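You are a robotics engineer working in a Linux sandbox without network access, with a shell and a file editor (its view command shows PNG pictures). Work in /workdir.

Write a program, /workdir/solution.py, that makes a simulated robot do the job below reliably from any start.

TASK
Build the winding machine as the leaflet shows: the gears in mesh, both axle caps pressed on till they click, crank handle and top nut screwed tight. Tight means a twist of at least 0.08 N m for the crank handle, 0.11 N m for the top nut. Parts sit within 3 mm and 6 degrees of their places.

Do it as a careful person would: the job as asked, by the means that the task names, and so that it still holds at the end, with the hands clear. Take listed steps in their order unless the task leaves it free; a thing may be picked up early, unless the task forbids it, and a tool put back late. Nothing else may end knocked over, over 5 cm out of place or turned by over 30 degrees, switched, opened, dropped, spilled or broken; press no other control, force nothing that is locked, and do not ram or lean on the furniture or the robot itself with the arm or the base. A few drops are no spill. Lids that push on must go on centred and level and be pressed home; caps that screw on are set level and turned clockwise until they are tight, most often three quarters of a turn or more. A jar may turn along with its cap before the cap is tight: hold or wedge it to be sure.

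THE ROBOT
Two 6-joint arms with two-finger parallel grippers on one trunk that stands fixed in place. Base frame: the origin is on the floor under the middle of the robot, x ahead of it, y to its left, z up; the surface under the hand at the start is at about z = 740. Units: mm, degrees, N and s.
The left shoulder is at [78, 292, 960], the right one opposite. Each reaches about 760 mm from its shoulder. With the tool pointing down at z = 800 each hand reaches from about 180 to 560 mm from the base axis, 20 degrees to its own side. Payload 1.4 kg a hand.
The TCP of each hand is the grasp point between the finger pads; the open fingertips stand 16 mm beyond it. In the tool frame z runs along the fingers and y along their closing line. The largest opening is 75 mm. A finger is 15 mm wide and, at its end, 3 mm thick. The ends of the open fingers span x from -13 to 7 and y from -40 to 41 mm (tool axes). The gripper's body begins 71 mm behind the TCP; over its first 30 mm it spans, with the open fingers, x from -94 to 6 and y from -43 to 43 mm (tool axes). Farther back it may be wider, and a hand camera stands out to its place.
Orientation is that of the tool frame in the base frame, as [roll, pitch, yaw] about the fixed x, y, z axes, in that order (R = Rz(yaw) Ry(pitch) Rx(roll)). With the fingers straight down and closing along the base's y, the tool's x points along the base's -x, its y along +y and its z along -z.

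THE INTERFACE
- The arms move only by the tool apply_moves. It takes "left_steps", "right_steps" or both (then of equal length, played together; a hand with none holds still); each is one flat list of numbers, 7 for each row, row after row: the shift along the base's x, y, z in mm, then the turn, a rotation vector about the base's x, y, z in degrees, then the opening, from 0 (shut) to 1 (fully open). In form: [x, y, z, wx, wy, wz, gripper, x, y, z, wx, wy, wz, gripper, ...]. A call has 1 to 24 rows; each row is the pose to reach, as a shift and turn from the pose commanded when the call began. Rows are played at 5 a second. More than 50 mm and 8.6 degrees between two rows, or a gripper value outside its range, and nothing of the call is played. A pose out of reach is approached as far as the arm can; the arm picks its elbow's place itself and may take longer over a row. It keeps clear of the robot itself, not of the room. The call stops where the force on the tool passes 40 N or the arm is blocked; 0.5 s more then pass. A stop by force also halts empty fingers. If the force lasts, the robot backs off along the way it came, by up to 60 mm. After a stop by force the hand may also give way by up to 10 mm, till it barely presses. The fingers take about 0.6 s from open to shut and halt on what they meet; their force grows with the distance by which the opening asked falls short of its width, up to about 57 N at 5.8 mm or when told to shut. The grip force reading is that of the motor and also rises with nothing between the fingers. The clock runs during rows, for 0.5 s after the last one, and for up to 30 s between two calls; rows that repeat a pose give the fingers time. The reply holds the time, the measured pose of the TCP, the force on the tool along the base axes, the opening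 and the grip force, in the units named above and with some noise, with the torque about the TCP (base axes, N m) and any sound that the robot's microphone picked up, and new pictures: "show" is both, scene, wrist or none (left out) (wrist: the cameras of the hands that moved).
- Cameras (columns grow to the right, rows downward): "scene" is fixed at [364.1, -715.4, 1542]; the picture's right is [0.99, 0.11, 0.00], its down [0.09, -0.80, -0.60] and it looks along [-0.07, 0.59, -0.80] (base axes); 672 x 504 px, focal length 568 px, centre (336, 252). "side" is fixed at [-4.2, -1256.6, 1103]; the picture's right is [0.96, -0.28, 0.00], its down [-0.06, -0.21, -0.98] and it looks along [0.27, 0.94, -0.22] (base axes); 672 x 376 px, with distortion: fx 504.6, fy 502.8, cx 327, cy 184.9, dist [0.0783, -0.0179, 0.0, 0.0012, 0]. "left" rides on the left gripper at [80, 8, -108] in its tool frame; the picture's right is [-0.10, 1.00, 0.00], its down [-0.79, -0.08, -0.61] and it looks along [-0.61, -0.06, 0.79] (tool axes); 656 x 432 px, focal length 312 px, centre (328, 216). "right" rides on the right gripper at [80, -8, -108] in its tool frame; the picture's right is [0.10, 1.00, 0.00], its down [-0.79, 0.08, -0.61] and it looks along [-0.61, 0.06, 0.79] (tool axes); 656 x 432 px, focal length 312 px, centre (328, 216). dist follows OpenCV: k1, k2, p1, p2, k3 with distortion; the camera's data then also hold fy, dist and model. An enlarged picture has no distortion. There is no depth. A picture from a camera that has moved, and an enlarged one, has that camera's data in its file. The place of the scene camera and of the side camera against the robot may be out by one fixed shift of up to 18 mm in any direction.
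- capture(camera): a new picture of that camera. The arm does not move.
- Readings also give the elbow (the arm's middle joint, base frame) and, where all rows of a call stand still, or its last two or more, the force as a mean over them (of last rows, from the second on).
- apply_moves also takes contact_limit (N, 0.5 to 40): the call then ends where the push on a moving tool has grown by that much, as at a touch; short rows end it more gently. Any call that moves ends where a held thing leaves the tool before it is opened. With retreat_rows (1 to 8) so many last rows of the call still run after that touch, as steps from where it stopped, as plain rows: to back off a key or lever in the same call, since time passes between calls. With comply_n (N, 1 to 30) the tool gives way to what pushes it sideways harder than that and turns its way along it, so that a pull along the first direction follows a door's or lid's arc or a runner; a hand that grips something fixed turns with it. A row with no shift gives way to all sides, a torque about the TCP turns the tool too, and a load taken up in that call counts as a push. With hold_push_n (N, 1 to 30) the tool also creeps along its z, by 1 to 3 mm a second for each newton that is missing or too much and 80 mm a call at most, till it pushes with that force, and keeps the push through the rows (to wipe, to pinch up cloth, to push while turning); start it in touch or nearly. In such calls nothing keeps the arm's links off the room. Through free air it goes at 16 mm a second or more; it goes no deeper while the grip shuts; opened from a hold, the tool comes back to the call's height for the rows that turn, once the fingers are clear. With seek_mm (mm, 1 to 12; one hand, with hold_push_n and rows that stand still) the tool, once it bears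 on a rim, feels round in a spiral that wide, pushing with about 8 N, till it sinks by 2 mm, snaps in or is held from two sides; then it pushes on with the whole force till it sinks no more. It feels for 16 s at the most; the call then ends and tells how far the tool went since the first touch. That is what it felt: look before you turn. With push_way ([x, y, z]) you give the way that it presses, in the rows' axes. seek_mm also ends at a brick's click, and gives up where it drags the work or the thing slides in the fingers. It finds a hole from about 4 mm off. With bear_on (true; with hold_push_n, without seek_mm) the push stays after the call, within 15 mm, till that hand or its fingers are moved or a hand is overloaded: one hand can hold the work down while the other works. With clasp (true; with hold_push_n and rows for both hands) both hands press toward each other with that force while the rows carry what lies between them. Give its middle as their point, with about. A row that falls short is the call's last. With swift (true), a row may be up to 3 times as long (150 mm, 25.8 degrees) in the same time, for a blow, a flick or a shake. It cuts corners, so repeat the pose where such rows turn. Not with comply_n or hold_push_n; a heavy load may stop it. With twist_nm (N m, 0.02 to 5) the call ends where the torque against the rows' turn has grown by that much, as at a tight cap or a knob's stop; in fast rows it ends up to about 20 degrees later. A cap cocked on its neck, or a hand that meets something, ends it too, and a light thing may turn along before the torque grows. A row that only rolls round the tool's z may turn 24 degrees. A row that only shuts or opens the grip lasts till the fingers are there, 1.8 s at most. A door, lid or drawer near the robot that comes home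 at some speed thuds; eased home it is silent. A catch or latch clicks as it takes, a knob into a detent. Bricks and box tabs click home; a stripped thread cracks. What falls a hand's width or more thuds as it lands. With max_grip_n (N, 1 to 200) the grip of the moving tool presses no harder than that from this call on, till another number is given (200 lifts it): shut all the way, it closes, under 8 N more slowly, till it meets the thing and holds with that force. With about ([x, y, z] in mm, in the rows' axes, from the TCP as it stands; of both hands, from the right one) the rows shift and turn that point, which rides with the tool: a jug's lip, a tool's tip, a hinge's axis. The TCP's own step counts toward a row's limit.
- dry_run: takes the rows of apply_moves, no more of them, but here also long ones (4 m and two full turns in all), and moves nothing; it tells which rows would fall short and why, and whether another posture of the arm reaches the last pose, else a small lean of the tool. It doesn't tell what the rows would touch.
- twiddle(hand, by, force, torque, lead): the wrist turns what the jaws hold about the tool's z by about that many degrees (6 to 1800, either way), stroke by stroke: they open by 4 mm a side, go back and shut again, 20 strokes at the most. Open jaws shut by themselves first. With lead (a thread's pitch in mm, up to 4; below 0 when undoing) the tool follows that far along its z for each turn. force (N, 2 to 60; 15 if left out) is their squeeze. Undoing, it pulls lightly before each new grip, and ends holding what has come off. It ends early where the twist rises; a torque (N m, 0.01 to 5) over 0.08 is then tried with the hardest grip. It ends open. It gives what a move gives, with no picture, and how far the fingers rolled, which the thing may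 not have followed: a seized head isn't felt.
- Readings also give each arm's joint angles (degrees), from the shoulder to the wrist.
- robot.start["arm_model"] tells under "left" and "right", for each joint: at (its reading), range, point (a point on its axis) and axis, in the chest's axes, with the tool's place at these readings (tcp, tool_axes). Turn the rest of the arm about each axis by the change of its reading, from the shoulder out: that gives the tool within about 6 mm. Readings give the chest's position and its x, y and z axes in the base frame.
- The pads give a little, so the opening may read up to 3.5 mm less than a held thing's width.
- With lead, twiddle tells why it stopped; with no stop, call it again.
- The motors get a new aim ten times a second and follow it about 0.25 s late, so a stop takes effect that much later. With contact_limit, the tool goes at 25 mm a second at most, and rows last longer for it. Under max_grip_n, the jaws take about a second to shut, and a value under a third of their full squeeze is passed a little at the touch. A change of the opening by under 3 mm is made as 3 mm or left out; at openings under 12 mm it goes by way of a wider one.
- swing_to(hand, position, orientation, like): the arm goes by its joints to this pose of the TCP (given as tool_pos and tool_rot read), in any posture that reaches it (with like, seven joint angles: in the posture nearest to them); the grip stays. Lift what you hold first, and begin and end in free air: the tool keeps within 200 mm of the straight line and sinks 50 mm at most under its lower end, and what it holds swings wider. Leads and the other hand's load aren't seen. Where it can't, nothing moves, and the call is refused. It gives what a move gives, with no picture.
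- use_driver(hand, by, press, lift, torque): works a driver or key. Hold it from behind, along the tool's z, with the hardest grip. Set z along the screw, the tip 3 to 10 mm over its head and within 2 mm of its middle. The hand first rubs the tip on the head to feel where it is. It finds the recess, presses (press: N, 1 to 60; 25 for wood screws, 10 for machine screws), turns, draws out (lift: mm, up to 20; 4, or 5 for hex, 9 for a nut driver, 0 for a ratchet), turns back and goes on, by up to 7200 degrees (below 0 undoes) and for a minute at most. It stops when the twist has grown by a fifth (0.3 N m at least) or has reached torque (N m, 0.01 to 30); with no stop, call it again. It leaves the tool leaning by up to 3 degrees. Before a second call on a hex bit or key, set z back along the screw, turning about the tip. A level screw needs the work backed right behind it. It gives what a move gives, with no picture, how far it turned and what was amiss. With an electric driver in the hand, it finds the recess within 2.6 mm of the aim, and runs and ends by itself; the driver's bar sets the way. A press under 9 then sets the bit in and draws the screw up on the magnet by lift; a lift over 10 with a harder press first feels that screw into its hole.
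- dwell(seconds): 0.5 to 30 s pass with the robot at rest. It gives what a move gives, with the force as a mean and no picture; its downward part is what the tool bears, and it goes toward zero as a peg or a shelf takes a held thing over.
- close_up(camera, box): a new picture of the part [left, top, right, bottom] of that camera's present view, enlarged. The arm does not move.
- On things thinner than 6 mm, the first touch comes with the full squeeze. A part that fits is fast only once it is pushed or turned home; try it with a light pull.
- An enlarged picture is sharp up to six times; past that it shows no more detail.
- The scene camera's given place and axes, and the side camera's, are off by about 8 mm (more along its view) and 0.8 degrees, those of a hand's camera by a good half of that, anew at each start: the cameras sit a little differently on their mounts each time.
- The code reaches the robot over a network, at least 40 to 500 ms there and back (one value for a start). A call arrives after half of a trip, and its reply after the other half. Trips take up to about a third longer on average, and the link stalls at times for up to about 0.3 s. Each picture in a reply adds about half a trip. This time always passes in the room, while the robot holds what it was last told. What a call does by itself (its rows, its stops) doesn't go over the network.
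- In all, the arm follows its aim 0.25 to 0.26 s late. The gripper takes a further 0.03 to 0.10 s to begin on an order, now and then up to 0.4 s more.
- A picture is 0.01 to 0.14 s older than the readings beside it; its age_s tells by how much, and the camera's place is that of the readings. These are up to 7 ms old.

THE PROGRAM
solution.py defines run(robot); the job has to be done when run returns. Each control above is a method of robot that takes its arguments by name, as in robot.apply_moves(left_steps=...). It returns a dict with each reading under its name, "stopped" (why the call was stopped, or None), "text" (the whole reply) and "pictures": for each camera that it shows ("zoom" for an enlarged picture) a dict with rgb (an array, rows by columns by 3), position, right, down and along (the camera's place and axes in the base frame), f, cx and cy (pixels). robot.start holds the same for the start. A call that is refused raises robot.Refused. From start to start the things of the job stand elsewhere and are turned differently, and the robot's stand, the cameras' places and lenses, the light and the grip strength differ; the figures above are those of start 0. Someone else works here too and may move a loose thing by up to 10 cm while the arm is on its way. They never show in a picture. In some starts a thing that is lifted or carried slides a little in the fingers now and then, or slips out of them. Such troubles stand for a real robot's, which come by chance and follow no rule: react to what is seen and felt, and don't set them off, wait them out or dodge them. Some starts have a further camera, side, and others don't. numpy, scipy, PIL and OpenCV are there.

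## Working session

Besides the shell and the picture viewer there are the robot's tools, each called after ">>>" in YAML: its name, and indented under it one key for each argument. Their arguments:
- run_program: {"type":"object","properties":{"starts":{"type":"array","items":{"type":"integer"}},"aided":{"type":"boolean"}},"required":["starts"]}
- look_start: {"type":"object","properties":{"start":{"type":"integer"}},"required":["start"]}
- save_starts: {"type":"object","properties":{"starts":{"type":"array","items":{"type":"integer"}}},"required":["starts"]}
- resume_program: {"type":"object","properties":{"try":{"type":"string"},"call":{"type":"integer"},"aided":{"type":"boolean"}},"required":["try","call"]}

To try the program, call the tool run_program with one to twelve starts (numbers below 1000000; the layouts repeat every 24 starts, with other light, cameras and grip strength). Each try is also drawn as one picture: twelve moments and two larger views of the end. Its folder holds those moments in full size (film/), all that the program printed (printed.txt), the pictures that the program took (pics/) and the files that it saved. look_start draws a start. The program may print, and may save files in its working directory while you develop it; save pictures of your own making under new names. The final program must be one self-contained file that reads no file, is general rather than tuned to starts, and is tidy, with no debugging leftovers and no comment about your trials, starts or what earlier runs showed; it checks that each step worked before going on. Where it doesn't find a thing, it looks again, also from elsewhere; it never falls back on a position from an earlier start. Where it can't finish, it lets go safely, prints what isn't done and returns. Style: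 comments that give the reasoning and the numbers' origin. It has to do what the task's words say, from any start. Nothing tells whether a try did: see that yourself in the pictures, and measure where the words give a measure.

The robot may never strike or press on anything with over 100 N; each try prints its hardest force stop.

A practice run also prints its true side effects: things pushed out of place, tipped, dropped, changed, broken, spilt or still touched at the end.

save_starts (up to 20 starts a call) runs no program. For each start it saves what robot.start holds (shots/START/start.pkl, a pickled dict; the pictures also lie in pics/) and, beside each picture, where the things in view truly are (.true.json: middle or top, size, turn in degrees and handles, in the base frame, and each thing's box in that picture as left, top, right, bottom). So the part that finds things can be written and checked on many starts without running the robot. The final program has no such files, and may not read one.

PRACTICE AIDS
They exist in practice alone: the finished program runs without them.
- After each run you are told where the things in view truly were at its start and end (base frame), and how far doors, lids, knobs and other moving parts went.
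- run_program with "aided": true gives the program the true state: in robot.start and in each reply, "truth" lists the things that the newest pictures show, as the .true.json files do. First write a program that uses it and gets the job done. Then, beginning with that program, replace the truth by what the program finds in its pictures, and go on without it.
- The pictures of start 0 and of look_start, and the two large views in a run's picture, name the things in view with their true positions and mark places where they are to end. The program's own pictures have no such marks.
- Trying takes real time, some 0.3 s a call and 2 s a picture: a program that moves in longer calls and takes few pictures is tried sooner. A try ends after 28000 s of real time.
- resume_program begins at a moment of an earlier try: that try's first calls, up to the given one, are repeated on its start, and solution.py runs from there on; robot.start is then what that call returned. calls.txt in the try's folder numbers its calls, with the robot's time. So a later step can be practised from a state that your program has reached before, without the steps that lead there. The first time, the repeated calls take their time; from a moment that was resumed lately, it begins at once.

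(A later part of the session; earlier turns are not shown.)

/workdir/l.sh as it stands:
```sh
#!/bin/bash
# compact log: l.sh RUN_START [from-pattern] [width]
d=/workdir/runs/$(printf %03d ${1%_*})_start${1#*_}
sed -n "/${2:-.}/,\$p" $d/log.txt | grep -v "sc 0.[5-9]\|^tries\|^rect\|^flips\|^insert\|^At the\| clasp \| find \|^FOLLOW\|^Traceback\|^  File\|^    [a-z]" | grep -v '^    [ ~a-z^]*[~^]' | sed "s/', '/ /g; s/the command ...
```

```bash
cd /workdir; ./l.sh 40_3 "===== winding" 140 | grep -v "^   [0-9]" | awk '/^turned/{n++; if(n%3&&n<20)next} {print}' | head -90; for s in 0 1 2 3 4 6; do echo $s $(grep "^== checkpoint" runs/040_start$s/log.txt | awk '{print $3}') "|" $(sed '/===== yarn plate/,$d' runs/040_start$s/log.txt | grep TROUBLE | cut -c9-60); done
```

```text
===== winding core
 508 take left winding core 33.0 -> 1.00
recess [0.44 0.44 0.51 0.52 0.52 0.52 0.51 0.51 0.43 0.42 0.44 0.43]
 520 bring left 88.0 -> 
 537 lower left 59.2 90.0 2.5 0.0 -> 60.15
 537 enter left 71.2 12.0 90.0 -> 
 550 lower left 5.4 90.0 2.5 0.0 -> 6.33
 550 enter left 11.4 6.0 90.0 -> 
 554 lower left 0.0 90.0 -> 0.50
 559 leave left 45.0 -> 0.32
   TRUE winding core: in base [-46.32   0.6 ] foot 59.0 top 119.0 yaw 50.0 tilt 0 base [396.0, -107.0] -13.0 0
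== checkpoint 559  t=1037 real=1325 cpu=241
===== top nut
 575 take left top nut 25.5 -> 1.00
 580 bring left 40.0 -> 
rose 0.9577965262863017
 608 leave left 35.0 -> 7.00
stroke right 160 0.00011459665254114654
turned 320 5.76 [0.02, -0.04, 0.0]
turned 800 4.46 [-0.06, -0.01, -0.05]
turned 1280 3.24 [-0.01, -0.04, -0.05]
turned 1760 1.86 [-0.03, -0.01, -0.02]
turned 2240 0.86 [-0.03, -0.02, -0.04]
   ## stop 698 stopped in row 18 (right hand): the held thing left the tool; 
TROUBLE 699 the right arm was stopped in row 18 (right hand): the held thing left the tool ['build:86 tighten_nut:260 turn:281 follow:160 se
stroke right 160 0.00011459665254114654
turned 2560 1.02 [-0.03, -0.01, -0.04]
   TRUE top nut: in base [-45.6   1. ] foot 120.0 top 137.0 yaw 35.0 tilt 0 base [394.0, -104.0] -14.0 0
== checkpoint 743  t=1453 real=1811 cpu=272
===== crank handle
 765 take right crank handle 60.0 -> 1.00
 777 set_down right -> 
 799 take right crank handle 60.0 -> 1.00
 808 set_down right -> 
 830 take right crank handle 60.0 -> 1.00
 839 set_down right -> 
 861 take right crank handle 60.0 -> 1.00
 870 set_down right -> 
 892 take right crank handle 60.0 -> 1.00
 901 set_down right -> 
TROUBLE 907 there is no clear way for the left arm ['build:84 obtain:211 take:89 go:27 find_way:168']
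 940 take right crank handle 60.0 -> 1.00
 949 set_down right -> 
 968 take left crank handle 17.8 -> 1.00
 986 hand_over left 20.6 -> 
 991 bring right 40.0 -> 
rose 1.6816646746196966
 1016 leave right 35.0 -> 4.86
stroke right 160 0.00011459665254114654
turned 160 30.0 1.9/2:0.06 2.0/3:0.11 2.5/3:0.09 1.6/2:0.07 1.3/1:0.07 1.3/1:0.06 1.3/1:0.06 0.4/0:0.06
turned 320 29.8 2.0/2:0.06 2.1/2:0.04 2.4/2:0.06 1.2/1:0.08 0.7/1:0.07 1.3/1:0.09 2.3/2:0.02 1.8/2:0.06
turned 480 29.3 2.0/2:0.07 2.4/2:0.08 2.4/2:0.06 1.6/2:0.10 1.3/1:0.06 0.6/1:0.08 0.3/1:0.06 -0.6/1:0.05
turned 640 28.9 2.7/3:0.05 2.8/3:0.05 2.9/3:0.06 1.8/2:0.10 2.0/2:0.08 1.8/2:0.04 0.8/1:0.05 2.1/2:0.07
stroke right 160 0.00011459665254114654
turned 800 29.0 0.6/1:0.05 1.8/2:0.03 2.0/3:0.08 2.3/3:0.06 2.1/3:0.06 2.3/3:0.06 2.4/3:0.06 2.4/3:0.07
turned 960 28.4 1.3/2:0.04 2.4/3:0.09 2.8/3:0.04 3.3/4:0.04 1.7/2:0.05 2.3/2:0.09 1.7/2:0.09 1.1/1:0.04
turned 1120 28.1 0.6/1:0.08 1.1/2:0.07 1.4/2:0.06 1.3/2:0.07 -0.1/2:0.05 0.4/1:0.04 0.3/2:0.10 0.3/1:0.09
turned 1280 27.4 1.8/2:0.05 2.2/2:0.03 1.8/2:0.01 2.4/2:0.04 0.6/1:0.06 1.4/1:0.08 1.2/1:0.09 1.2/1:0.06
turned 1440 27.0 1.8/2:0.07 2.1/2:0.09 2.5/3:0.06 2.6/3:0.06 0.5/1:0.09 1.9/2:0.07 6.3/6:0.12 10.8/11:0.14
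   TRUE crank handle: in base [ 75.65 -38.85] foot 5.0 top 65.0 yaw 103.0 tilt 0 base [394.0, -104.0] -14.0 0
== checkpoint 1153  t=2340 real=2707 cpu=414
===== yarn guide
 1171 take left yarn guide 14.0 -> 1.00
 1177 bring left 35.0 -> 
 1193 lower left 8.0 180.0 2.5 0.0 -> 6.92
 1193 enter left 15.0 7.0 180.0 -> 
 1196 lower left -1.0 180.0 -> -0.59
 1200 leave left 50.0 -> -0.29
   TRUE yarn guide: in base [-119.81    1.05] foot -14.0 top 95.0 yaw -1.0 tilt 0 base [394.0, -104.0] -14.0 0
== checkpoint 1200  t=2420 real=2801 cpu=428
0 59 108 178 251 309 358 413 |
1 57 117 193 265 334 427 | 196 the right arm fell 16 mm short ['find:285', 'con 359 the right arm fell 19 mm short ['build:84', 'put
2 69 143 209 283 367 425 475 |
3 76 186 257 311 372 434 487 559 743 1153 1200 | 66 there is no clear way for the left arm ['find:293 95 the right arm was stopped in row 10 (right hand):
4 68 123 182 245 306 373 | 325 the right arm fell 18 mm short ['build:84', 'obt
6 55 102 163 249 363 414 482 | 169 the large gear is not where it was ['build:84',
```

```bash
cd /workdir; ls; wc -l src/*.py dev/*.py; cat solution.py; cat dev/rig.py; cat l.sh; cat /tmp/ed.py
```

```text
cal13.pkl
dev
kin0.py
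l.sh
m.py
pics
runs
shots
solution.py
src
start0
summ.py
t.py
v
   178 src/a_math.py
   285 src/b_shape.py
   100 src/c_world.py
   286 src/d_arm.py
    65 src/e_parts.py
   213 src/f_plan.py
    90 src/g_sight.py
   241 src/h_hands.py
   298 src/i_find.py
   242 src/j_carry.py
   296 src/k_job.py
    92 src/l_run.py
    81 dev/aid.py
    52 dev/ba.py
    57 dev/ba2.py
    29 dev/batch.py
    24 dev/col.py
    27 dev/f1.py
    52 dev/feas.py
    22 dev/geo.py
    52 dev/kin.py
     5 dev/mos.py
    58 dev/mv.py
    27 dev/parts0.py
    11 dev/plot.py
   128 dev/rig.py
    19 dev/scale.py
     9 dev/tr.py
   178 dev/vis.py
  3217 total
import sys;sys.path.insert(0,'/workdir/dev')
from rig import *
trace(Carry,'take','hand_over','set_down','clasp','find','bring','enter','ease','lower','leave')
@guarded
def run(robot):
    w=Job(Bot(robot))
    try: w.survey()
    finally: mark(w);compare(w)
    whole(w)
"""practice harness: truth seeding, logging, checkpoints"""
import sys,glob,importlib;sys.path.insert(0,'/workdir/src')
top=importlib.import_module(sorted(glob.glob('/workdir/src/?_*.py'))[-1].split('/')[-1][:-3])
globals().update({k:v for k,v in vars(top).items() if not k.startswith('__')})
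import pickle,time,io,traceback,g_sight,b_shape
np.set_printoptions(precision=2,suppress=True,linewidth=190)
NAMES={'machine base':'base','gear board':'right board','machine parts board':'left board','axle cap':'first cap','axle cap2':'second cap'}
def truth(r):
    d={}
    for t in r.get('truth',[]):
        n=t['name'];n=n+'2' if NAMES.get(n,n) in d else n;d[NAMES.get(n,n)]=t
    return d
class Bot:
    def __init__(s,robot,n=0): s.r=robot;s.n=n;s.start=robot.start;s.Refused=robot.Refused;s.last=robot.start;s.truth=truth(robot.start)
    def __getattr__(s,k):
        def f(**a):
            r=getattr(s.r,k)(**a);s.n+=1
            if 'time_s' in r: s.last=r
            s.truth.update(truth(r))
            for l in r['text'].splitlines():
                if 'sound' in l or 'heard' in l or 'short' in l or 'reach' in l or 'clear' in l: print('   ##',s.n,l[:150])
            if r.get('stopped'): print('   ## stop',s.n,r['stopped'][:150])
            return r
        return f
def draw(pic,items,others=()):
    im=pic.rgb[:,:,::-1].copy()
    for i,(sh,T) in enumerate(items):
        P,V=visible_edges(sh,T,pic,[x for j,x in enumerate(items) if j!=i and not isinstance(sh,Fingers)]+list(others),spacing=6)
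        for u in pic.pixels(P): cv2.circle(im,tuple(np.rint(u*16).astype(int)),9,[(255,255,0),(255,0,255),(0,255,255),(255,128,0)][i%4],-1,cv2.LINE_AA,4)
    return im
LOG=[];VERB=[1]
_match=Sight.match;_measure=Sight.measure
def match(s,arm,pic,t,*a,**k):
    r=_match(s,arm,pic,t,*a,**k);s._m.append(r);return r
def measure(s,arm,pic,t,*a,**k):
    s._m=[];T0=t.seen_from(arm.camera)[0];c=time.process_time();ok=_measure(s,arm,pic,t,*a,**k);c=time.process_time()-c
    T=t.seen_from(arm.camera)[0];d=gap6(T,T0,t.shape.mid);n=s.robot.n
    if VERB[0]: print(f'   {n} {arm.hand[0]} {t.name[-8:]:8s} f{pic.f:.0f} sc',*[f'{m[0]:.2f}' for m in s._m],'d',np.round(d,1),f'{c:.1f}s' if ok else 'FAILED')
    cv2.imwrite(f'd{n:04d}{t.name[-4:].strip()}.jpg',draw(pic,[(t.shape,T)],s.hiders(arm,t)),[1,85])
    LOG.append(dict(n=n,name=t.name,hand=arm.hand,jpg=cv2.imencode('.jpg',pic.rgb,[1,97])[1],f=pic.f,c=pic.centre,T=T,T0=T0,cam=arm.camera.pose,gap=arm.gap,tool=inv(arm.camera.local),q=arm.q,way=arm.way,held=t.parent is arm,W=t.pose,score=max(m[0] for m in s._m),ok=ok,
       all={o.name:o.pose for o in s.things.values() if o.known}))
    s._m=[];return ok
Sight.match=match;Sight.measure=measure;Sight._m=[]
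def seed(w,n,t):
    sh=KIT[n];c=np.array(t['centre']);R=rot([0,0,t['yaw']])
    if 'board' in n: c[2]=740+sh.mid[2]
    if n=="base": c[2]=740.6+sh.mid[2]
    w.things[n].put(pose(c-R@sh.mid,R),spread((1,1,.4),(1,1,1) if t['tilt']==0 else (12,12,3)) if sh not in SLABS else spread((1,1,.2),(.05,.05,.6)))
SHAPES={k:v for k,v in vars(top).items() if isinstance(v,Shape)}
class P(pickle.Pickler):
    def persistent_id(s,o):
        if isinstance(o,Bot): return 'robot'
        if isinstance(o,Shape): return next((k for k,v in SHAPES.items() if v is o),None)
def mark(w,name=''):
    P(open(f'cp{w.robot.n}.pkl','wb')).dump({k:v for k,v in w.__dict__.items() if k!='steps'});print(f'== checkpoint {w.robot.n} {name} t={w.robot.last["time_s"]:.0f} real={time.time()-T00:.0f} cpu={time.process_time():.0f}')
def restore(cls,robot,run,n,start='*'):
    bot=Bot(robot,n)
    class U(pickle.Unpickler):
        def persistent_load(s,k): return bot if k=='robot' else SHAPES[k]
    d=U(open(glob.glob(f'/workdir/runs/{run:03d}_start{start}/cp{n}.pkl')[0],'rb')).load()
    return revive(cls,d)
def revive(cls,d):
    for a in d["arms"].values(): a.__dict__.setdefault("clicked",False)
    w=cls.__new__(cls);w.__dict__.update(d);o=Steps.__init__;Steps.__init__=lambda s,r:None
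    try: cls.__init__(w,None)
    finally: Steps.__init__=o
    w.__dict__.update(d);return w
def whole(w,first=0,last=10):
    for st in w.steps[first:last]:
        print('=====',st[0]);w.build(*st)
        try: rel(w,st[0])
        except KeyError: pass
        mark(w)
def rel(w,n):
    T=w.robot.truth;b=T['base'];t=T[n] if 'cap' not in n else min([T['first cap'],T['second cap']],key=lambda c:np.linalg.norm(w.things[n].mid-c['centre']));p=rot([0,0,-b['yaw']])@(np.array(t['centre'])-b['centre'])
    print(f'   TRUE {n}: in base',p[:2],'foot',t['foot_top_z'][0]-761,'top',t['foot_top_z'][1]-761,'yaw',wrap(t['yaw']-b['yaw']),'tilt',t['tilt'],'base',b['centre'][:2],b['yaw'],b['tilt'])
def trace(cls,*names):
    for n in names:
        def mk(f,n):
            def g(s,*a,**k):
                r=f(s,*a,**k);print(f' {s.robot.n} {n}',*[x.name if isinstance(x,Thing) else x.hand if isinstance(x,Arm) else f'{x:.1f}' for x in a if isinstance(x,(Thing,Arm,float,int))],'->',f'{r:.2f}' if isinstance(r,(float,bool,np.bool_)) else r if isinstance(r,np.ndarray) and r.ndim==1 else '');return r
            return g
        setattr(cls,n,mk(getattr(cls,n),n))
T00=time.time()
def done(): pickle.dump(LOG,open('log.pkl','wb'))
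def guarded(f):
    def run(robot):
        out=sys.stdout;sys.stdout=open('log.txt','w',buffering=1)
        try: f(robot)
        except BaseException as e:
            traceback.print_exc(file=sys.stdout);print('EXC',repr(e)[:200],[f'{x.name}:{x.lineno}' for x in traceback.extract_tb(e.__traceback__)[-5:]],file=out)
        finally: sys.stdout.flush();sys.stdout=out;done()
    return run

def layout(robot):
    from tr import things
    c=truth(robot.start)['base']['centre']
    return min(range(20),key=lambda s:np.linalg.norm(np.subtract(things(s)['machine base']['centre'],c)))
def compare(w):
    tr=w.robot.truth;out=[]
    for n,t in w.things.items():
        if not t.known: out.append(f'{n} MISSING');continue
        c=min([tr[k] for k in tr if k==n or ('cap' in k and 'cap' in n)],key=lambda c:np.linalg.norm(t.mid-c['centre']),default=None)
        if c is None: continue
        d=t.mid-c['centre'];out.append(f"{n[-7:]} {d[0]:.0f},{d[1]:.0f},{d[2]:.0f} t{angle(t.pose[:3,2],UP):.0f}/{c['tilt']}"+(f" y{wrap(heading(t.pose[:,0])-c['yaw'],360 if t.shape is LARGE else t.shape.period):.0f}" if t.shape.period else ''))
    l=tr.get('machine leaflet')
    print('CMP',' | '.join(out),'| leaflet',w.leaflet[:2,3]-l['centre'][:2] if l and w.leaflet is not None else None)
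_ov=Overview.__init__
def ov(s,pic,*a):
    _ov(s,pic,*a);im=pic.rgb[...,::-1]//2
    for k,c in dict(wood=(0,70,127),red=(0,0,127),brass=(0,127,127),green=(0,80,0),white=(127,0,127)).items(): im[s.masks[k]&s.clear]+=np.uint8(c)
    cv2.imwrite(f'd{BOT[0].n:04d}over.jpg',im)
Overview.__init__=ov
BOT=[None];_bi=Bot.__init__
def bi(s,*a): _bi(s,*a);BOT[0]=s
Bot.__init__=bi

_follow=Arm.follow
def follow(s,path,*a,**k):
    q=s.q
    try: _follow(s,path,*a,**k)
    except Stopped as e: print('FOLLOW',s.robot.n,e,'from',q,'to',path[-1],'at',s.q,s.reply[s.hand+'_joint angles'],s.pose[:3,3],s.reply[s.hand+'_force']);raise
Arm.follow=follow

_ti=Trouble.__init__
def ti(s,*a):
    _ti(s,*a);print('TROUBLE',BOT[0] and BOT[0].n,*a,[f'{x.name}:{x.lineno}' for x in traceback.extract_stack()[:-1] if 'src' in x.filename][-6:])
Trouble.__init__=ti
#!/bin/bash
# compact log: l.sh RUN_START [from-pattern] [width]
d=/workdir/runs/$(printf %03d ${1%_*})_start${1#*_}
sed -n "/${2:-.}/,\$p" $d/log.txt | grep -v "sc 0.[5-9]\|^tries\|^rect\|^flips\|^insert\|^At the\| clasp \| find \|^FOLLOW\|^Traceback\|^  File\|^    [a-z]" | grep -v '^    [ ~a-z^]*[~^]' | sed "s/', '/ /g; s/the commanded pose is now the measured one//" | cut -c1-${3:-170}
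def sub(f,a,b):
    f='/workdir/'+(f if '/' in f else 'src/'+f);s=open(f).read();assert s.count(a)==1,(f,a,s.count(a));open(f,'w').write(s.replace(a,b))
def cut(f,a,b,new):
    """replace from the start of a up to the start of b (None: end of file)"""
    f='/workdir/'+(f if '/' in f else 'src/'+f);s=open(f).read();assert s.count(a)==1,(f,a,s.count(a));i=s.index(a);j=len(s) if b is None else s.index(b,i+1);open(f,'w').write(s[:i]+new+s[j:])
```

```bash
cd /workdir/src; cat a_math.py b_shape.py
```

```text
import collections
import contextlib
import functools
import itertools

import cv2
import numpy as np
from scipy.spatial.transform import Rotation

UP = np.array([0.0, 0.0, 1.0])
TABLE = 740.0


class Trouble(Exception):
    """A step did not go as planned; the text says what was seen or felt."""


# ---------------------------------------------------------------- poses (4 x 4, mm and degrees)

def rot(v):
    return Rotation.from_rotvec(np.asarray(v, float), degrees=True).as_matrix()


def rvec(R):
    return Rotation.from_matrix(R).as_rotvec(degrees=True)


def unit(v):
    return np.asarray(v, float) / (np.linalg.norm(v) + 1e-12)


def pose(p=(0, 0, 0), R=np.eye(3)):
    T = np.eye(4)
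    T[:3, :3], T[:3, 3] = R, p
    return T


def inv(T):
    return pose(-T[:3, :3].T @ T[:3, 3], T[:3, :3].T)


def apply(T, P):
    return np.asarray(P, float) @ T[:3, :3].T + T[:3, 3]


def spin(deg):
    return pose(R=rot([0, 0, deg]))


def raised(T, mm):
    return pose([0, 0, mm]) @ T


def heading(v):
    return float(np.degrees(np.arctan2(v[1], v[0])))


def wrap(deg, period=360.0):
    return (deg + period / 2) % period - period / 2


def angle(a, b):
    return float(np.degrees(np.arccos(np.clip(unit(a) @ unit(b), -1, 1))))


def tip_onto(a, b):
    """The shortest turn that lays direction a onto b."""
    axis = np.cross(a, b)
    return rot(unit(axis if axis.any() else np.cross(a, [1, 0.3, 0])) * angle(a, b))


def twist(T):
    """How far a pose is turned about its z axis, once that axis is set upright."""
    return heading(tip_onto(T[:3, 2], UP) @ T[:3, 0])


def nudge(T, x, pivot):
    """T shifted by x[:3] and turned by x[3:] about the pivot."""
    R = rot(x[3:])
    return pose(pivot - R @ pivot + x[:3], R) @ T


def gap6(T, T0, point=(0, 0, 0)):
    """The nudge that takes T0 to T, told at a point of their own frame."""
    return np.r_[apply(T, point) - apply(T0, point), rvec(T[:3, :3] @ T0[:3, :3].T)]


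def between(A, B, t):
    return nudge(A, gap6(B, A) * t, A[:3, 3])


def spread(mm, deg):
    return np.diag(np.r_[np.broadcast_to(mm, 3), np.broadcast_to(deg, 3)].astype(float) ** 2)


# ---------------------------------------------------------------- the arms' geometry

SIDE = {"left": 1.0, "right": -1.0}
# Joint ranges from arm_model; the elbow is kept 25 degrees short of straight, where it loses control.
LOW = np.array([-148.0, -88, 25, -88, 2, -118])
HIGH = np.array([173.0, 118, 175, 88, 178, 118])
UPPER_ARM, FOREARM, FOREARM_BEND = 264.0, np.hypot(245, 60), np.arctan2(60, 245)


def tool(p, yaw=0.0, lean=0.0):
    """Fingers down, closing level. Yaw 0 has the camera on the robot's side; a positive lean
    points the fingers away from the camera."""
    return pose(p, rot([0, 0, yaw]) @ rot([0, -lean, 0]) @ np.diag([-1.0, 1, -1]))


def links(hand, q):
    """The tool's pose, and a point on each joint's axis and its direction. The numbers are those
    of arm_model with all joints turned back to zero."""
    s = SIDE[hand]
    points = np.array([[60, 0, 960], [80, 0, 960], [80, 0, 1224], [20, 0, 1469], [20, 0, 1543],
                       [20, 0, 1543]]) + [0, 300 * s, 0]
    axes = np.array([[0, 0, -s], [0, 1, 0], [0, 1, 0], [0, 1, 0], [-s, 0, 0], [0, 1, 0]])
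    M = np.eye(4)
    for i, R in enumerate(rot(axes * np.asarray(q)[:, None])):
        step = pose(points[i] - R @ points[i], R)
        points[i], axes[i] = apply(M, points[i]), M[:3, :3] @ axes[i]
        M = M @ step
    return M @ pose([64, 133.7 * s, 1543], np.array([[1, 0, 0], [0, 0, -s], [0, s, 0]])), points, axes


def fk(hand, q):
    return links(hand, q)[0]


def jacobian(hand, q, point):
    """Shift of a point that rides on the tool (mm) and turn (degrees) per degree of each joint."""
    _, points, axes = links(hand, q)
    return np.vstack([np.radians(np.cross(axes, point - points)).T, axes.T])


def ik(hand, T):
    """Joint angles with the elbow up, for one pose or a stack. Out of reach, the elbow reads straight."""
    s = SIDE[hand]
    x, z = T[..., :3, 0], T[..., :3, 2]
    wrist = T[..., :3, 3] - 44 * x - 166.3 * z - [60, 300 * s, 960]
    swing = np.arctan2(wrist[..., 1], wrist[..., 0])
    out = np.stack([np.cos(swing), np.sin(swing), 0 * swing], -1)
    pitch = (np.arctan2((z * out).sum(-1), z[..., 2]) + np.pi / 4) % (2 * np.pi) - np.pi / 4
    r = (wrist * out).sum(-1) - 20 - 74 * np.sin(pitch)
    h = wrist[..., 2] - 74 * np.cos(pitch)
    bend = np.arccos(np.clip((r * r + h * h - UPPER_ARM ** 2 - FOREARM ** 2) / (2 * UPPER_ARM * FOREARM), -1, 1))
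    shoulder = np.arctan2(r, h) - np.arctan2(FOREARM * np.sin(bend), UPPER_ARM + FOREARM * np.cos(bend))
    elbow = bend + FOREARM_BEND
    flap = np.arccos(np.clip(-s * (z * np.cross(UP, out)).sum(-1), -1, 1))
    x0 = np.cos(pitch)[..., None] * out - np.sin(pitch)[..., None] * UP
    roll = -s * np.arctan2((np.cross(x0, x) * z).sum(-1), (x0 * x).sum(-1))
    return np.degrees(np.stack([-s * swing, shoulder, elbow, pitch - shoulder - elbow, flap, roll], -1))


def leeway(q):
    """Degrees left to the nearest joint's end; below zero the pose is out of reach."""
    return np.minimum(q - LOW, HIGH - q).min(-1)


def hand_distance(P, gap):
    """Distance of points (tool frame) from the fingers, the rail, the motor and the camera on its
    stalk. The outline comes from the task's figures and from pictures of one hand by the other."""
    x, y, z = P[..., 0], np.abs(P[..., 1]), P[..., 2]
    back = np.interp(z, [-50, -39, -21, 1.6, 15], [-95, -66, -42, -16, -5])
    thick = np.interp(z, [-50, -40, -13, 15], [22, 17.5, 7.3, 3])

    def box(*d):
        d = np.stack(d)
        return np.linalg.norm(np.maximum(d, 0), axis=0) + np.minimum(d.max(0), 0)

    return np.minimum.reduce([
        box(np.maximum(x - 7, 0.65 * (back - x)), np.maximum(gap / 2 - y, y - gap / 2 - thick),
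            np.maximum(z - 15.5, -72 - z)),
        box(np.abs(x + 44) - 51, y - 50, np.abs(z + 72) - 13),
        box(np.hypot(x + 44, y) - 29, np.abs(z + 140) - 60),
        box(np.abs(x + 82) - 13, y - 16, np.abs(z + 95) - 12),
        box(np.abs(x - 30) - 50, y - 12, np.abs(z + 118) - 5),
        np.sqrt((x - 87) ** 2 + np.maximum(y - 8, 0) ** 2 + (z + 117) ** 2) - 17])
from a_math import *

# ---------------------------------------------------------------- solids and their visible edges


class Lathe:
    """A round solid, or a hole, from its (radius, height) profile; smooth lists rings without a crease."""

    def __init__(self, profile, at=(0, 0), hole=False, smooth=()):
        self.r, self.z = np.array(profile, float).T
        self.z = self.z + 1e-6 * np.arange(len(self.z))
        self.at, self.hole, self.smooth = np.array([*at, 0.0]), hole, smooth

    def inside(self, P, m):
        r, z = np.hypot(P[..., 0] - self.at[0], P[..., 1] - self.at[1]), P[..., 2]
        pick = np.minimum if m > 0 else np.maximum
        wall = pick(np.interp(z - m, self.z, self.r), np.interp(z + m, self.z, self.r))
        return (r < wall - m) & (z > self.z[0] + m) & (z < self.z[-1] - m)

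    def edges(self, eye, step):
        for i, (r, z) in enumerate(zip(self.r, self.z)):
            if i not in self.smooth:
                a = np.linspace(0, 2 * np.pi, int(np.clip(2 * np.pi * r / step, 16, 120)), endpoint=False)
                yield np.c_[r * np.cos(a), r * np.sin(a), z + 0 * a] + self.at, np.c_[-np.sin(a), np.cos(a), 0 * a]
        e = eye - self.at
        for r, z, dr, h in zip(self.r, self.z, np.diff(self.r), np.diff(self.z)):
            if h < max(1.4, 0.8 * step) or self.hole:
                continue
            # The outline of a cone is where the eye lies in its tangent plane.
            c = (r + dr / h * (e[2] - z)) / (np.hypot(e[0], e[1]) + 1e-6)
            if abs(c) < 0.97:
                n = int(np.clip(h / step, 1, 40))
                for a in np.arctan2(e[1], e[0]) + np.arccos(c) * np.array([1, -1]):
                    out = np.array([np.cos(a), np.sin(a), 0])
                    line = out * dr + UP * h
                    yield (self.at + out * r + UP * z + (np.arange(n)[:, None] + 0.5) / n * line,
                           np.tile(unit(line), (n, 1)))


class Prism:
    """An upright solid, or a hole, whose outline is star-shaped about its middle."""

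    def __init__(self, outline, z0, z1, at=(0, 0), hole=False, rims=(0, 1), posts=True):
        self.outline, self.z, self.at = np.array(outline, float), (z0, z1), np.array([*at, 0.0])
        self.hole, self.rims, self.posts = hole, rims, posts
        t = np.linspace(0, 1, 200, endpoint=False)[None, :, None]
        p = (self.outline[:, None] * (1 - t) + np.roll(self.outline, -1, 0)[:, None] * t).reshape(-1, 2)
        self.wall = np.interp(np.linspace(-np.pi, np.pi, 5761), np.arctan2(p[:, 1], p[:, 0]), np.hypot(*p.T),
                              period=2 * np.pi)

    def inside(self, P, m):
        x, y, z = P[..., 0] - self.at[0], P[..., 1] - self.at[1], P[..., 2]
        wall = self.wall[np.rint((np.arctan2(y, x) / np.pi + 1) * 2880).astype(int)]
        return (np.hypot(x, y) < wall - 2 * m) & (z > self.z[0] + m) & (z < self.z[1] - m)

    def edges(self, eye, step):
        d = np.roll(self.outline, -1, 0) - self.outline
        length = np.hypot(*d.T)
        n = np.clip(np.round(length / step), 1, 60).astype(int)
        i = np.repeat(np.arange(len(n)), n)
        t = (np.arange(len(i)) - np.repeat(np.cumsum(n) - n, n) + 0.5) / n[i]
        for rim in self.rims:
            yield (np.c_[self.outline[i] + t[:, None] * d[i], self.z[rim] + 0 * t] + self.at,
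                   np.c_[d[i] / length[i, None], 0 * t])
        if self.posts:
            k = int(np.clip((self.z[1] - self.z[0]) / step, 1, 30))
            z = self.z[0] + (np.arange(k) + 0.5) / k * (self.z[1] - self.z[0])
            P = np.c_[np.repeat(self.outline, k, 0), np.tile(z, len(d))] + self.at
            yield P, np.tile(UP, (len(P), 1))


class Bar:
    """An upright box whose edges are rounded: only its outline shows sharply."""
    hole = False

    def __init__(self, a, b, z0, z1, rounding):
        self.mid, self.rounding = UP * (z0 + z1) / 2, rounding
        self.half = np.array([a, b, z1 - z0]) / 2 - rounding

    def inside(self, P, m):
        return np.linalg.norm(np.maximum(np.abs(P - self.mid) - self.half, 0), axis=-1) < self.rounding - m

    def edges(self, eye, step):
        axes = np.eye(3)
        for along, i, j in ((0, 1, 2), (1, 2, 0), (2, 0, 1)):
            n = int(np.clip(2 * self.half[along] / step, 1, 60))
            for a, b in ((1, 1), (1, -1), (-1, 1), (-1, -1)):
                corner = self.mid + (a * axes[i] + b * axes[j]) * self.half
                out = unit(np.cross(axes[along], eye - corner))
                if out[i] * a * out[j] * b > -0.05:
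                    out = out * np.sign(out[i] * a + out[j] * b)
                    t = (2 * np.arange(n)[:, None] + 1) / n - 1
                    yield corner + out * self.rounding + t * axes[along] * self.half, np.tile(axes[along], (n, 1))


class Eyelet:
    """A wire ring that stands in the y-z plane."""
    hole = False

    def __init__(self, height, radius, wire):
        self.mid, self.radius, self.wire = UP * height, radius, wire

    def inside(self, P, m):
        return np.hypot(np.hypot(P[..., 1], P[..., 2] - self.mid[2]) - self.radius, P[..., 0]) < self.wire - m

    def edges(self, eye, step):
        a = np.linspace(0, 2 * np.pi, int(np.clip(2 * np.pi * self.radius / step, 12, 60)), endpoint=False)
        P = self.mid + self.radius * np.c_[0 * a, np.cos(a), np.sin(a)]
        along = np.c_[0 * a, -np.sin(a), np.cos(a)]
        side = np.cross(along, eye - P)
        side *= self.wire / (np.linalg.norm(side, axis=1)[:, None] + 1e-9)
        yield P + side, along
        yield P - side, along


def sight_lines(P, eye, lo, hi, steps):
    """Which lines from the points to the eye cross a box, and points along them inside it."""
    d = eye - P
    with np.errstate(divide="ignore", invalid="ignore"):
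        a, b = (lo - P) / d, (hi - P) / d
    t0 = np.maximum(np.nanmax(np.minimum(a, b), 1), 0)
    t1 = np.minimum(np.nanmin(np.maximum(a, b), 1), 1)
    k = t1 > t0
    return k, P[k, None] + (t0[k, None] + (t1 - t0)[k, None] * steps)[..., None] * d[k, None]


class Shape:
    """Solids and holes about one axis. It looks the same after a turn by period (0: after any turn)."""

    def __init__(self, *solids, period=0):
        self.solids, self.period = solids, period
        self.corners = np.vstack([p for s in solids for eye in np.eye(3)[:2] * 1e3 for p, _ in s.edges(eye, 6)])
        self.lo, self.hi = self.corners.min(0), self.corners.max(0)
        self.mid = np.array([0, 0, (self.lo[2] + self.hi[2]) / 2])
        self.radius = np.linalg.norm(self.corners - self.mid, axis=1).max()
        self._skin = None

    def inside(self, P, m=0.12):
        out = np.all((P > self.lo - 1) & (P < self.hi + 1), -1)
        Q = P[out]
        hit = np.zeros(len(Q), bool)
        for s in self.solids:
            hit = hit & ~s.inside(Q, -m) if s.hole else hit | s.inside(Q, m)
        out[out] = hit
        return out

    def skin(self):
        """Points a few millimetres apart all over it, for telling how near the hand comes."""
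        if self._skin is None:
            step = float(np.clip(self.radius / 10, 3, 7))
            grid = np.stack(np.meshgrid(*[np.linspace(a, b, int((b - a) / step) + 2) for a, b in
                                          zip(self.lo, self.hi)]), -1).reshape(-1, 3)
            grid = grid[self.inside(grid, -0.3)]
            bare = ~(self.inside(grid + UP * step) & self.inside(grid - UP * step))
            sides = [p for s in self.solids for eye in ([1e3, 0, 0], [0, 1e3, 0])
                     for p, _ in s.edges(np.array(eye), step)]
            P = np.vstack([grid[bare]] + sides)
            self._skin = P[np.unique(np.rint(P / step * 1.5), axis=0, return_index=True)[1]]
        return self._skin

    def hides(self, P, eye):
        k, Q = sight_lines(P, eye, self.lo, self.hi, np.linspace(0.05, 1, 28) ** 1.8)
        k[k] = self.inside(Q).any(1)
        return k

    def edges(self, eye, step):
        P, V = map(np.vstack, zip(*[e for s in self.solids for e in s.edges(eye, step)]))
        seen = ~self.hides(P, eye)
        return P[seen], V[seen]


class Fingers:
    """The fingers as their own camera sees them: a chain of edges in the tool frame, for a shut hand."""
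    chain = np.array([(7.18, 17.53, -40), (6.27, 7.28, -13.31), (5.78, 2.73, 14.13), (5.78, 0, 14.13),
                      (1.27, 0, 14.17), (-4.94, 0, 14.04), (-16.07, 0, 1.6), (-46.15, 0, -45)])
    mid, radius, period = np.zeros(3), 60.0, 360

    def __init__(self):
        self.gap = 75.0

    def hides(self, P, eye):
        k, Q = sight_lines(P, eye, np.array([-100, -65, -85]), np.array([10, 65, 18]), np.linspace(0.01, 1, 40) ** 1.5)
        k[k] = (hand_distance(Q, self.gap) < 0.8).any(1)
        return k

    def edges(self, eye, step):
        P, V = [], []
        for side in (1, -1):
            chain = (self.chain + [0, self.gap / 2, 0]) * [1, side, 1]
            for a, b in zip(chain, chain[1:]):
                t = np.linspace(0.12, 0.88, max(2, int(np.linalg.norm(b - a) / step)))[:, None]
                P.append(a + (b - a) * t)
                V.append(unit(b - a) + 0 * t)
        return np.vstack(P), np.vstack(V)


def rect(a, b):
    return [(a / 2, -b / 2), (a / 2, b / 2), (-a / 2, b / 2), (-a / 2, -b / 2)]


# ---------------------------------------------------------------- fitting a shape to a picture's edges

class Picture:
    def __init__(self, data):
        self.rgb, self.f = data["rgb"], data["f"]
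        self.centre = np.array([data["cx"], data["cy"]]) - 0.5
        self.size = np.array(self.rgb.shape[1::-1])
        self.blurred = {}

    def pixels(self, P):
        return self.centre + self.f * P[..., :2] / np.maximum(P[..., 2:], 1)

    def shows(self, P):
        u = self.pixels(P)
        return (P[:, 2] > 30) & np.all((u > 3) & (u < self.size - 4), 1)

    def smooth(self, sigma):
        """Brightness and two colour differences; wood on green differs more in colour than in brightness."""
        if sigma not in self.blurred:
            mix = np.array([[0.33, 0.34, 0.33], [1.5, -1.5, 0], [0.5, 0.5, -1]], np.float32)
            self.blurred[sigma] = cv2.transform(cv2.GaussianBlur(self.rgb.astype(np.float32), (0, 0), sigma), mix)
        return self.blurred[sigma]

    def edges_near(self, u, normal, reach):
        """The three strongest edges across each model edge: offsets in pixels, and contrasts."""
        sigma = 0.7 if reach < 7 else 1.2 if reach < 16 else 2.2
        n = np.ceil(1.5 * reach / sigma) + 1
        d = np.arange(-n, n + 1) * sigma / 1.5
        along, v = np.c_[normal[:, 1], -normal[:, 0]] * sigma * 2, 0
        for k in (-1, 0, 1):
            g = ((u + k * along)[:, None] + d[None, :, None] * normal[:, None]).astype(np.float32)
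            v = v + cv2.remap(self.smooth(sigma), g[..., 0], g[..., 1], cv2.INTER_CUBIC,
                              borderMode=cv2.BORDER_REPLICATE) / 3
        slope = np.linalg.norm(v[:, 2:] - v[:, :-2], axis=2) / (v[..., :1].mean(1) + 15)
        a, b, c = slope[:, :-2], slope[:, 1:-1], slope[:, 2:]
        peak = np.where((b > a) & (b >= c), b, 0)
        offset = d[2:-2] + sigma / 1.5 * np.clip(0.5 * (a - c) / np.minimum(a - 2 * b + c, -1e-6), -0.5, 0.5)
        best = np.argsort(-peak, 1)[:, :3]
        return np.take_along_axis(offset, best, 1), np.take_along_axis(peak, best, 1)


def visible_edges(shape, T, pic, others=(), spacing=7):
    """Edge points and their directions in the camera's frame; others are (shape, pose) that may hide them."""
    depth = max(60, apply(T, shape.mid)[2])
    P, V = shape.edges(inv(T)[:3, 3], max(0.7, spacing * depth / pic.f))
    P, V = apply(T, P), V @ T[:3, :3].T
    k = pic.shows(P)
    for other, where in others:
        back = inv(where)
        k[k] = ~other.hides(apply(back, P[k]), back[:3, 3])
    return P[k], V[k]


def edge_slopes(pic, P, V, pivot):
    """The edges' normals in the picture, and their pixels along these per mm and degree of a nudge."""
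    t = V[:, :2] - P[:, :2] * V[:, 2:] / P[:, 2:]
    normal = np.c_[-t[:, 1], t[:, 0]] / (np.linalg.norm(t, axis=1)[:, None] + 1e-9)
    g = pic.f / P[:, 2:] * np.c_[normal, -(normal * P[:, :2]).sum(1) / P[:, 2]]
    return normal, np.c_[g, np.radians(np.cross(P - pivot, g))]


def fit(shape, T, pic, expected, cov, others=(), reaches=(6, 3, 1.5, 0.8)):
    """Refines T, a pose in the camera's frame, searching ever less far (mm) for the edges.
    Gives the pose, the share of the edges that were found, its covariance and the edge points' count."""
    info = np.linalg.inv(cov)
    for mm in reaches:
        pivot = apply(T, shape.mid)
        P, V = visible_edges(shape, T, pic, others)
        if len(P) < 12:
            return T, 0.0, cov, len(P)
        normal, J = edge_slopes(pic, P, V, pivot)
        reach = float(np.clip(mm * pic.f / np.median(P[:, 2]), 2.5, 45))
        offset, contrast = pic.edges_near(pic.pixels(P), normal, reach)
        # A contrast of 0.035 is about twice the pictures' grain.
        trust = contrast ** 2 / (contrast ** 2 + 0.035 ** 2) * (1 + contrast / (contrast[:, :1] + 1e-9)) / 2
        x, x0 = np.zeros(6), gap6(T, expected, shape.mid)
        for narrowing in (0.7, 0.5, 0.4, 0.3, 0.25, 0.2, 0.2):
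            s = max(narrowing * reach, 0.6)
            w = trust * np.exp(-0.5 * ((offset - (J @ x)[:, None]) / s) ** 2)
            w = w / (w.sum(1)[:, None] + 0.15) / (2 * s) ** 2
            H = J.T @ (J * w.sum(1)[:, None]) + info
            x = np.linalg.solve(H, J.T @ (w * offset).sum(1) - info @ x0)
        T = nudge(T, x, pivot)
    miss = (offset - (J @ x)[:, None]) / max(0.9, 0.25 * reach)
    return T, float((trust * np.exp(-0.5 * miss ** 2)).max(1).mean()), np.linalg.inv(H), len(P)
```

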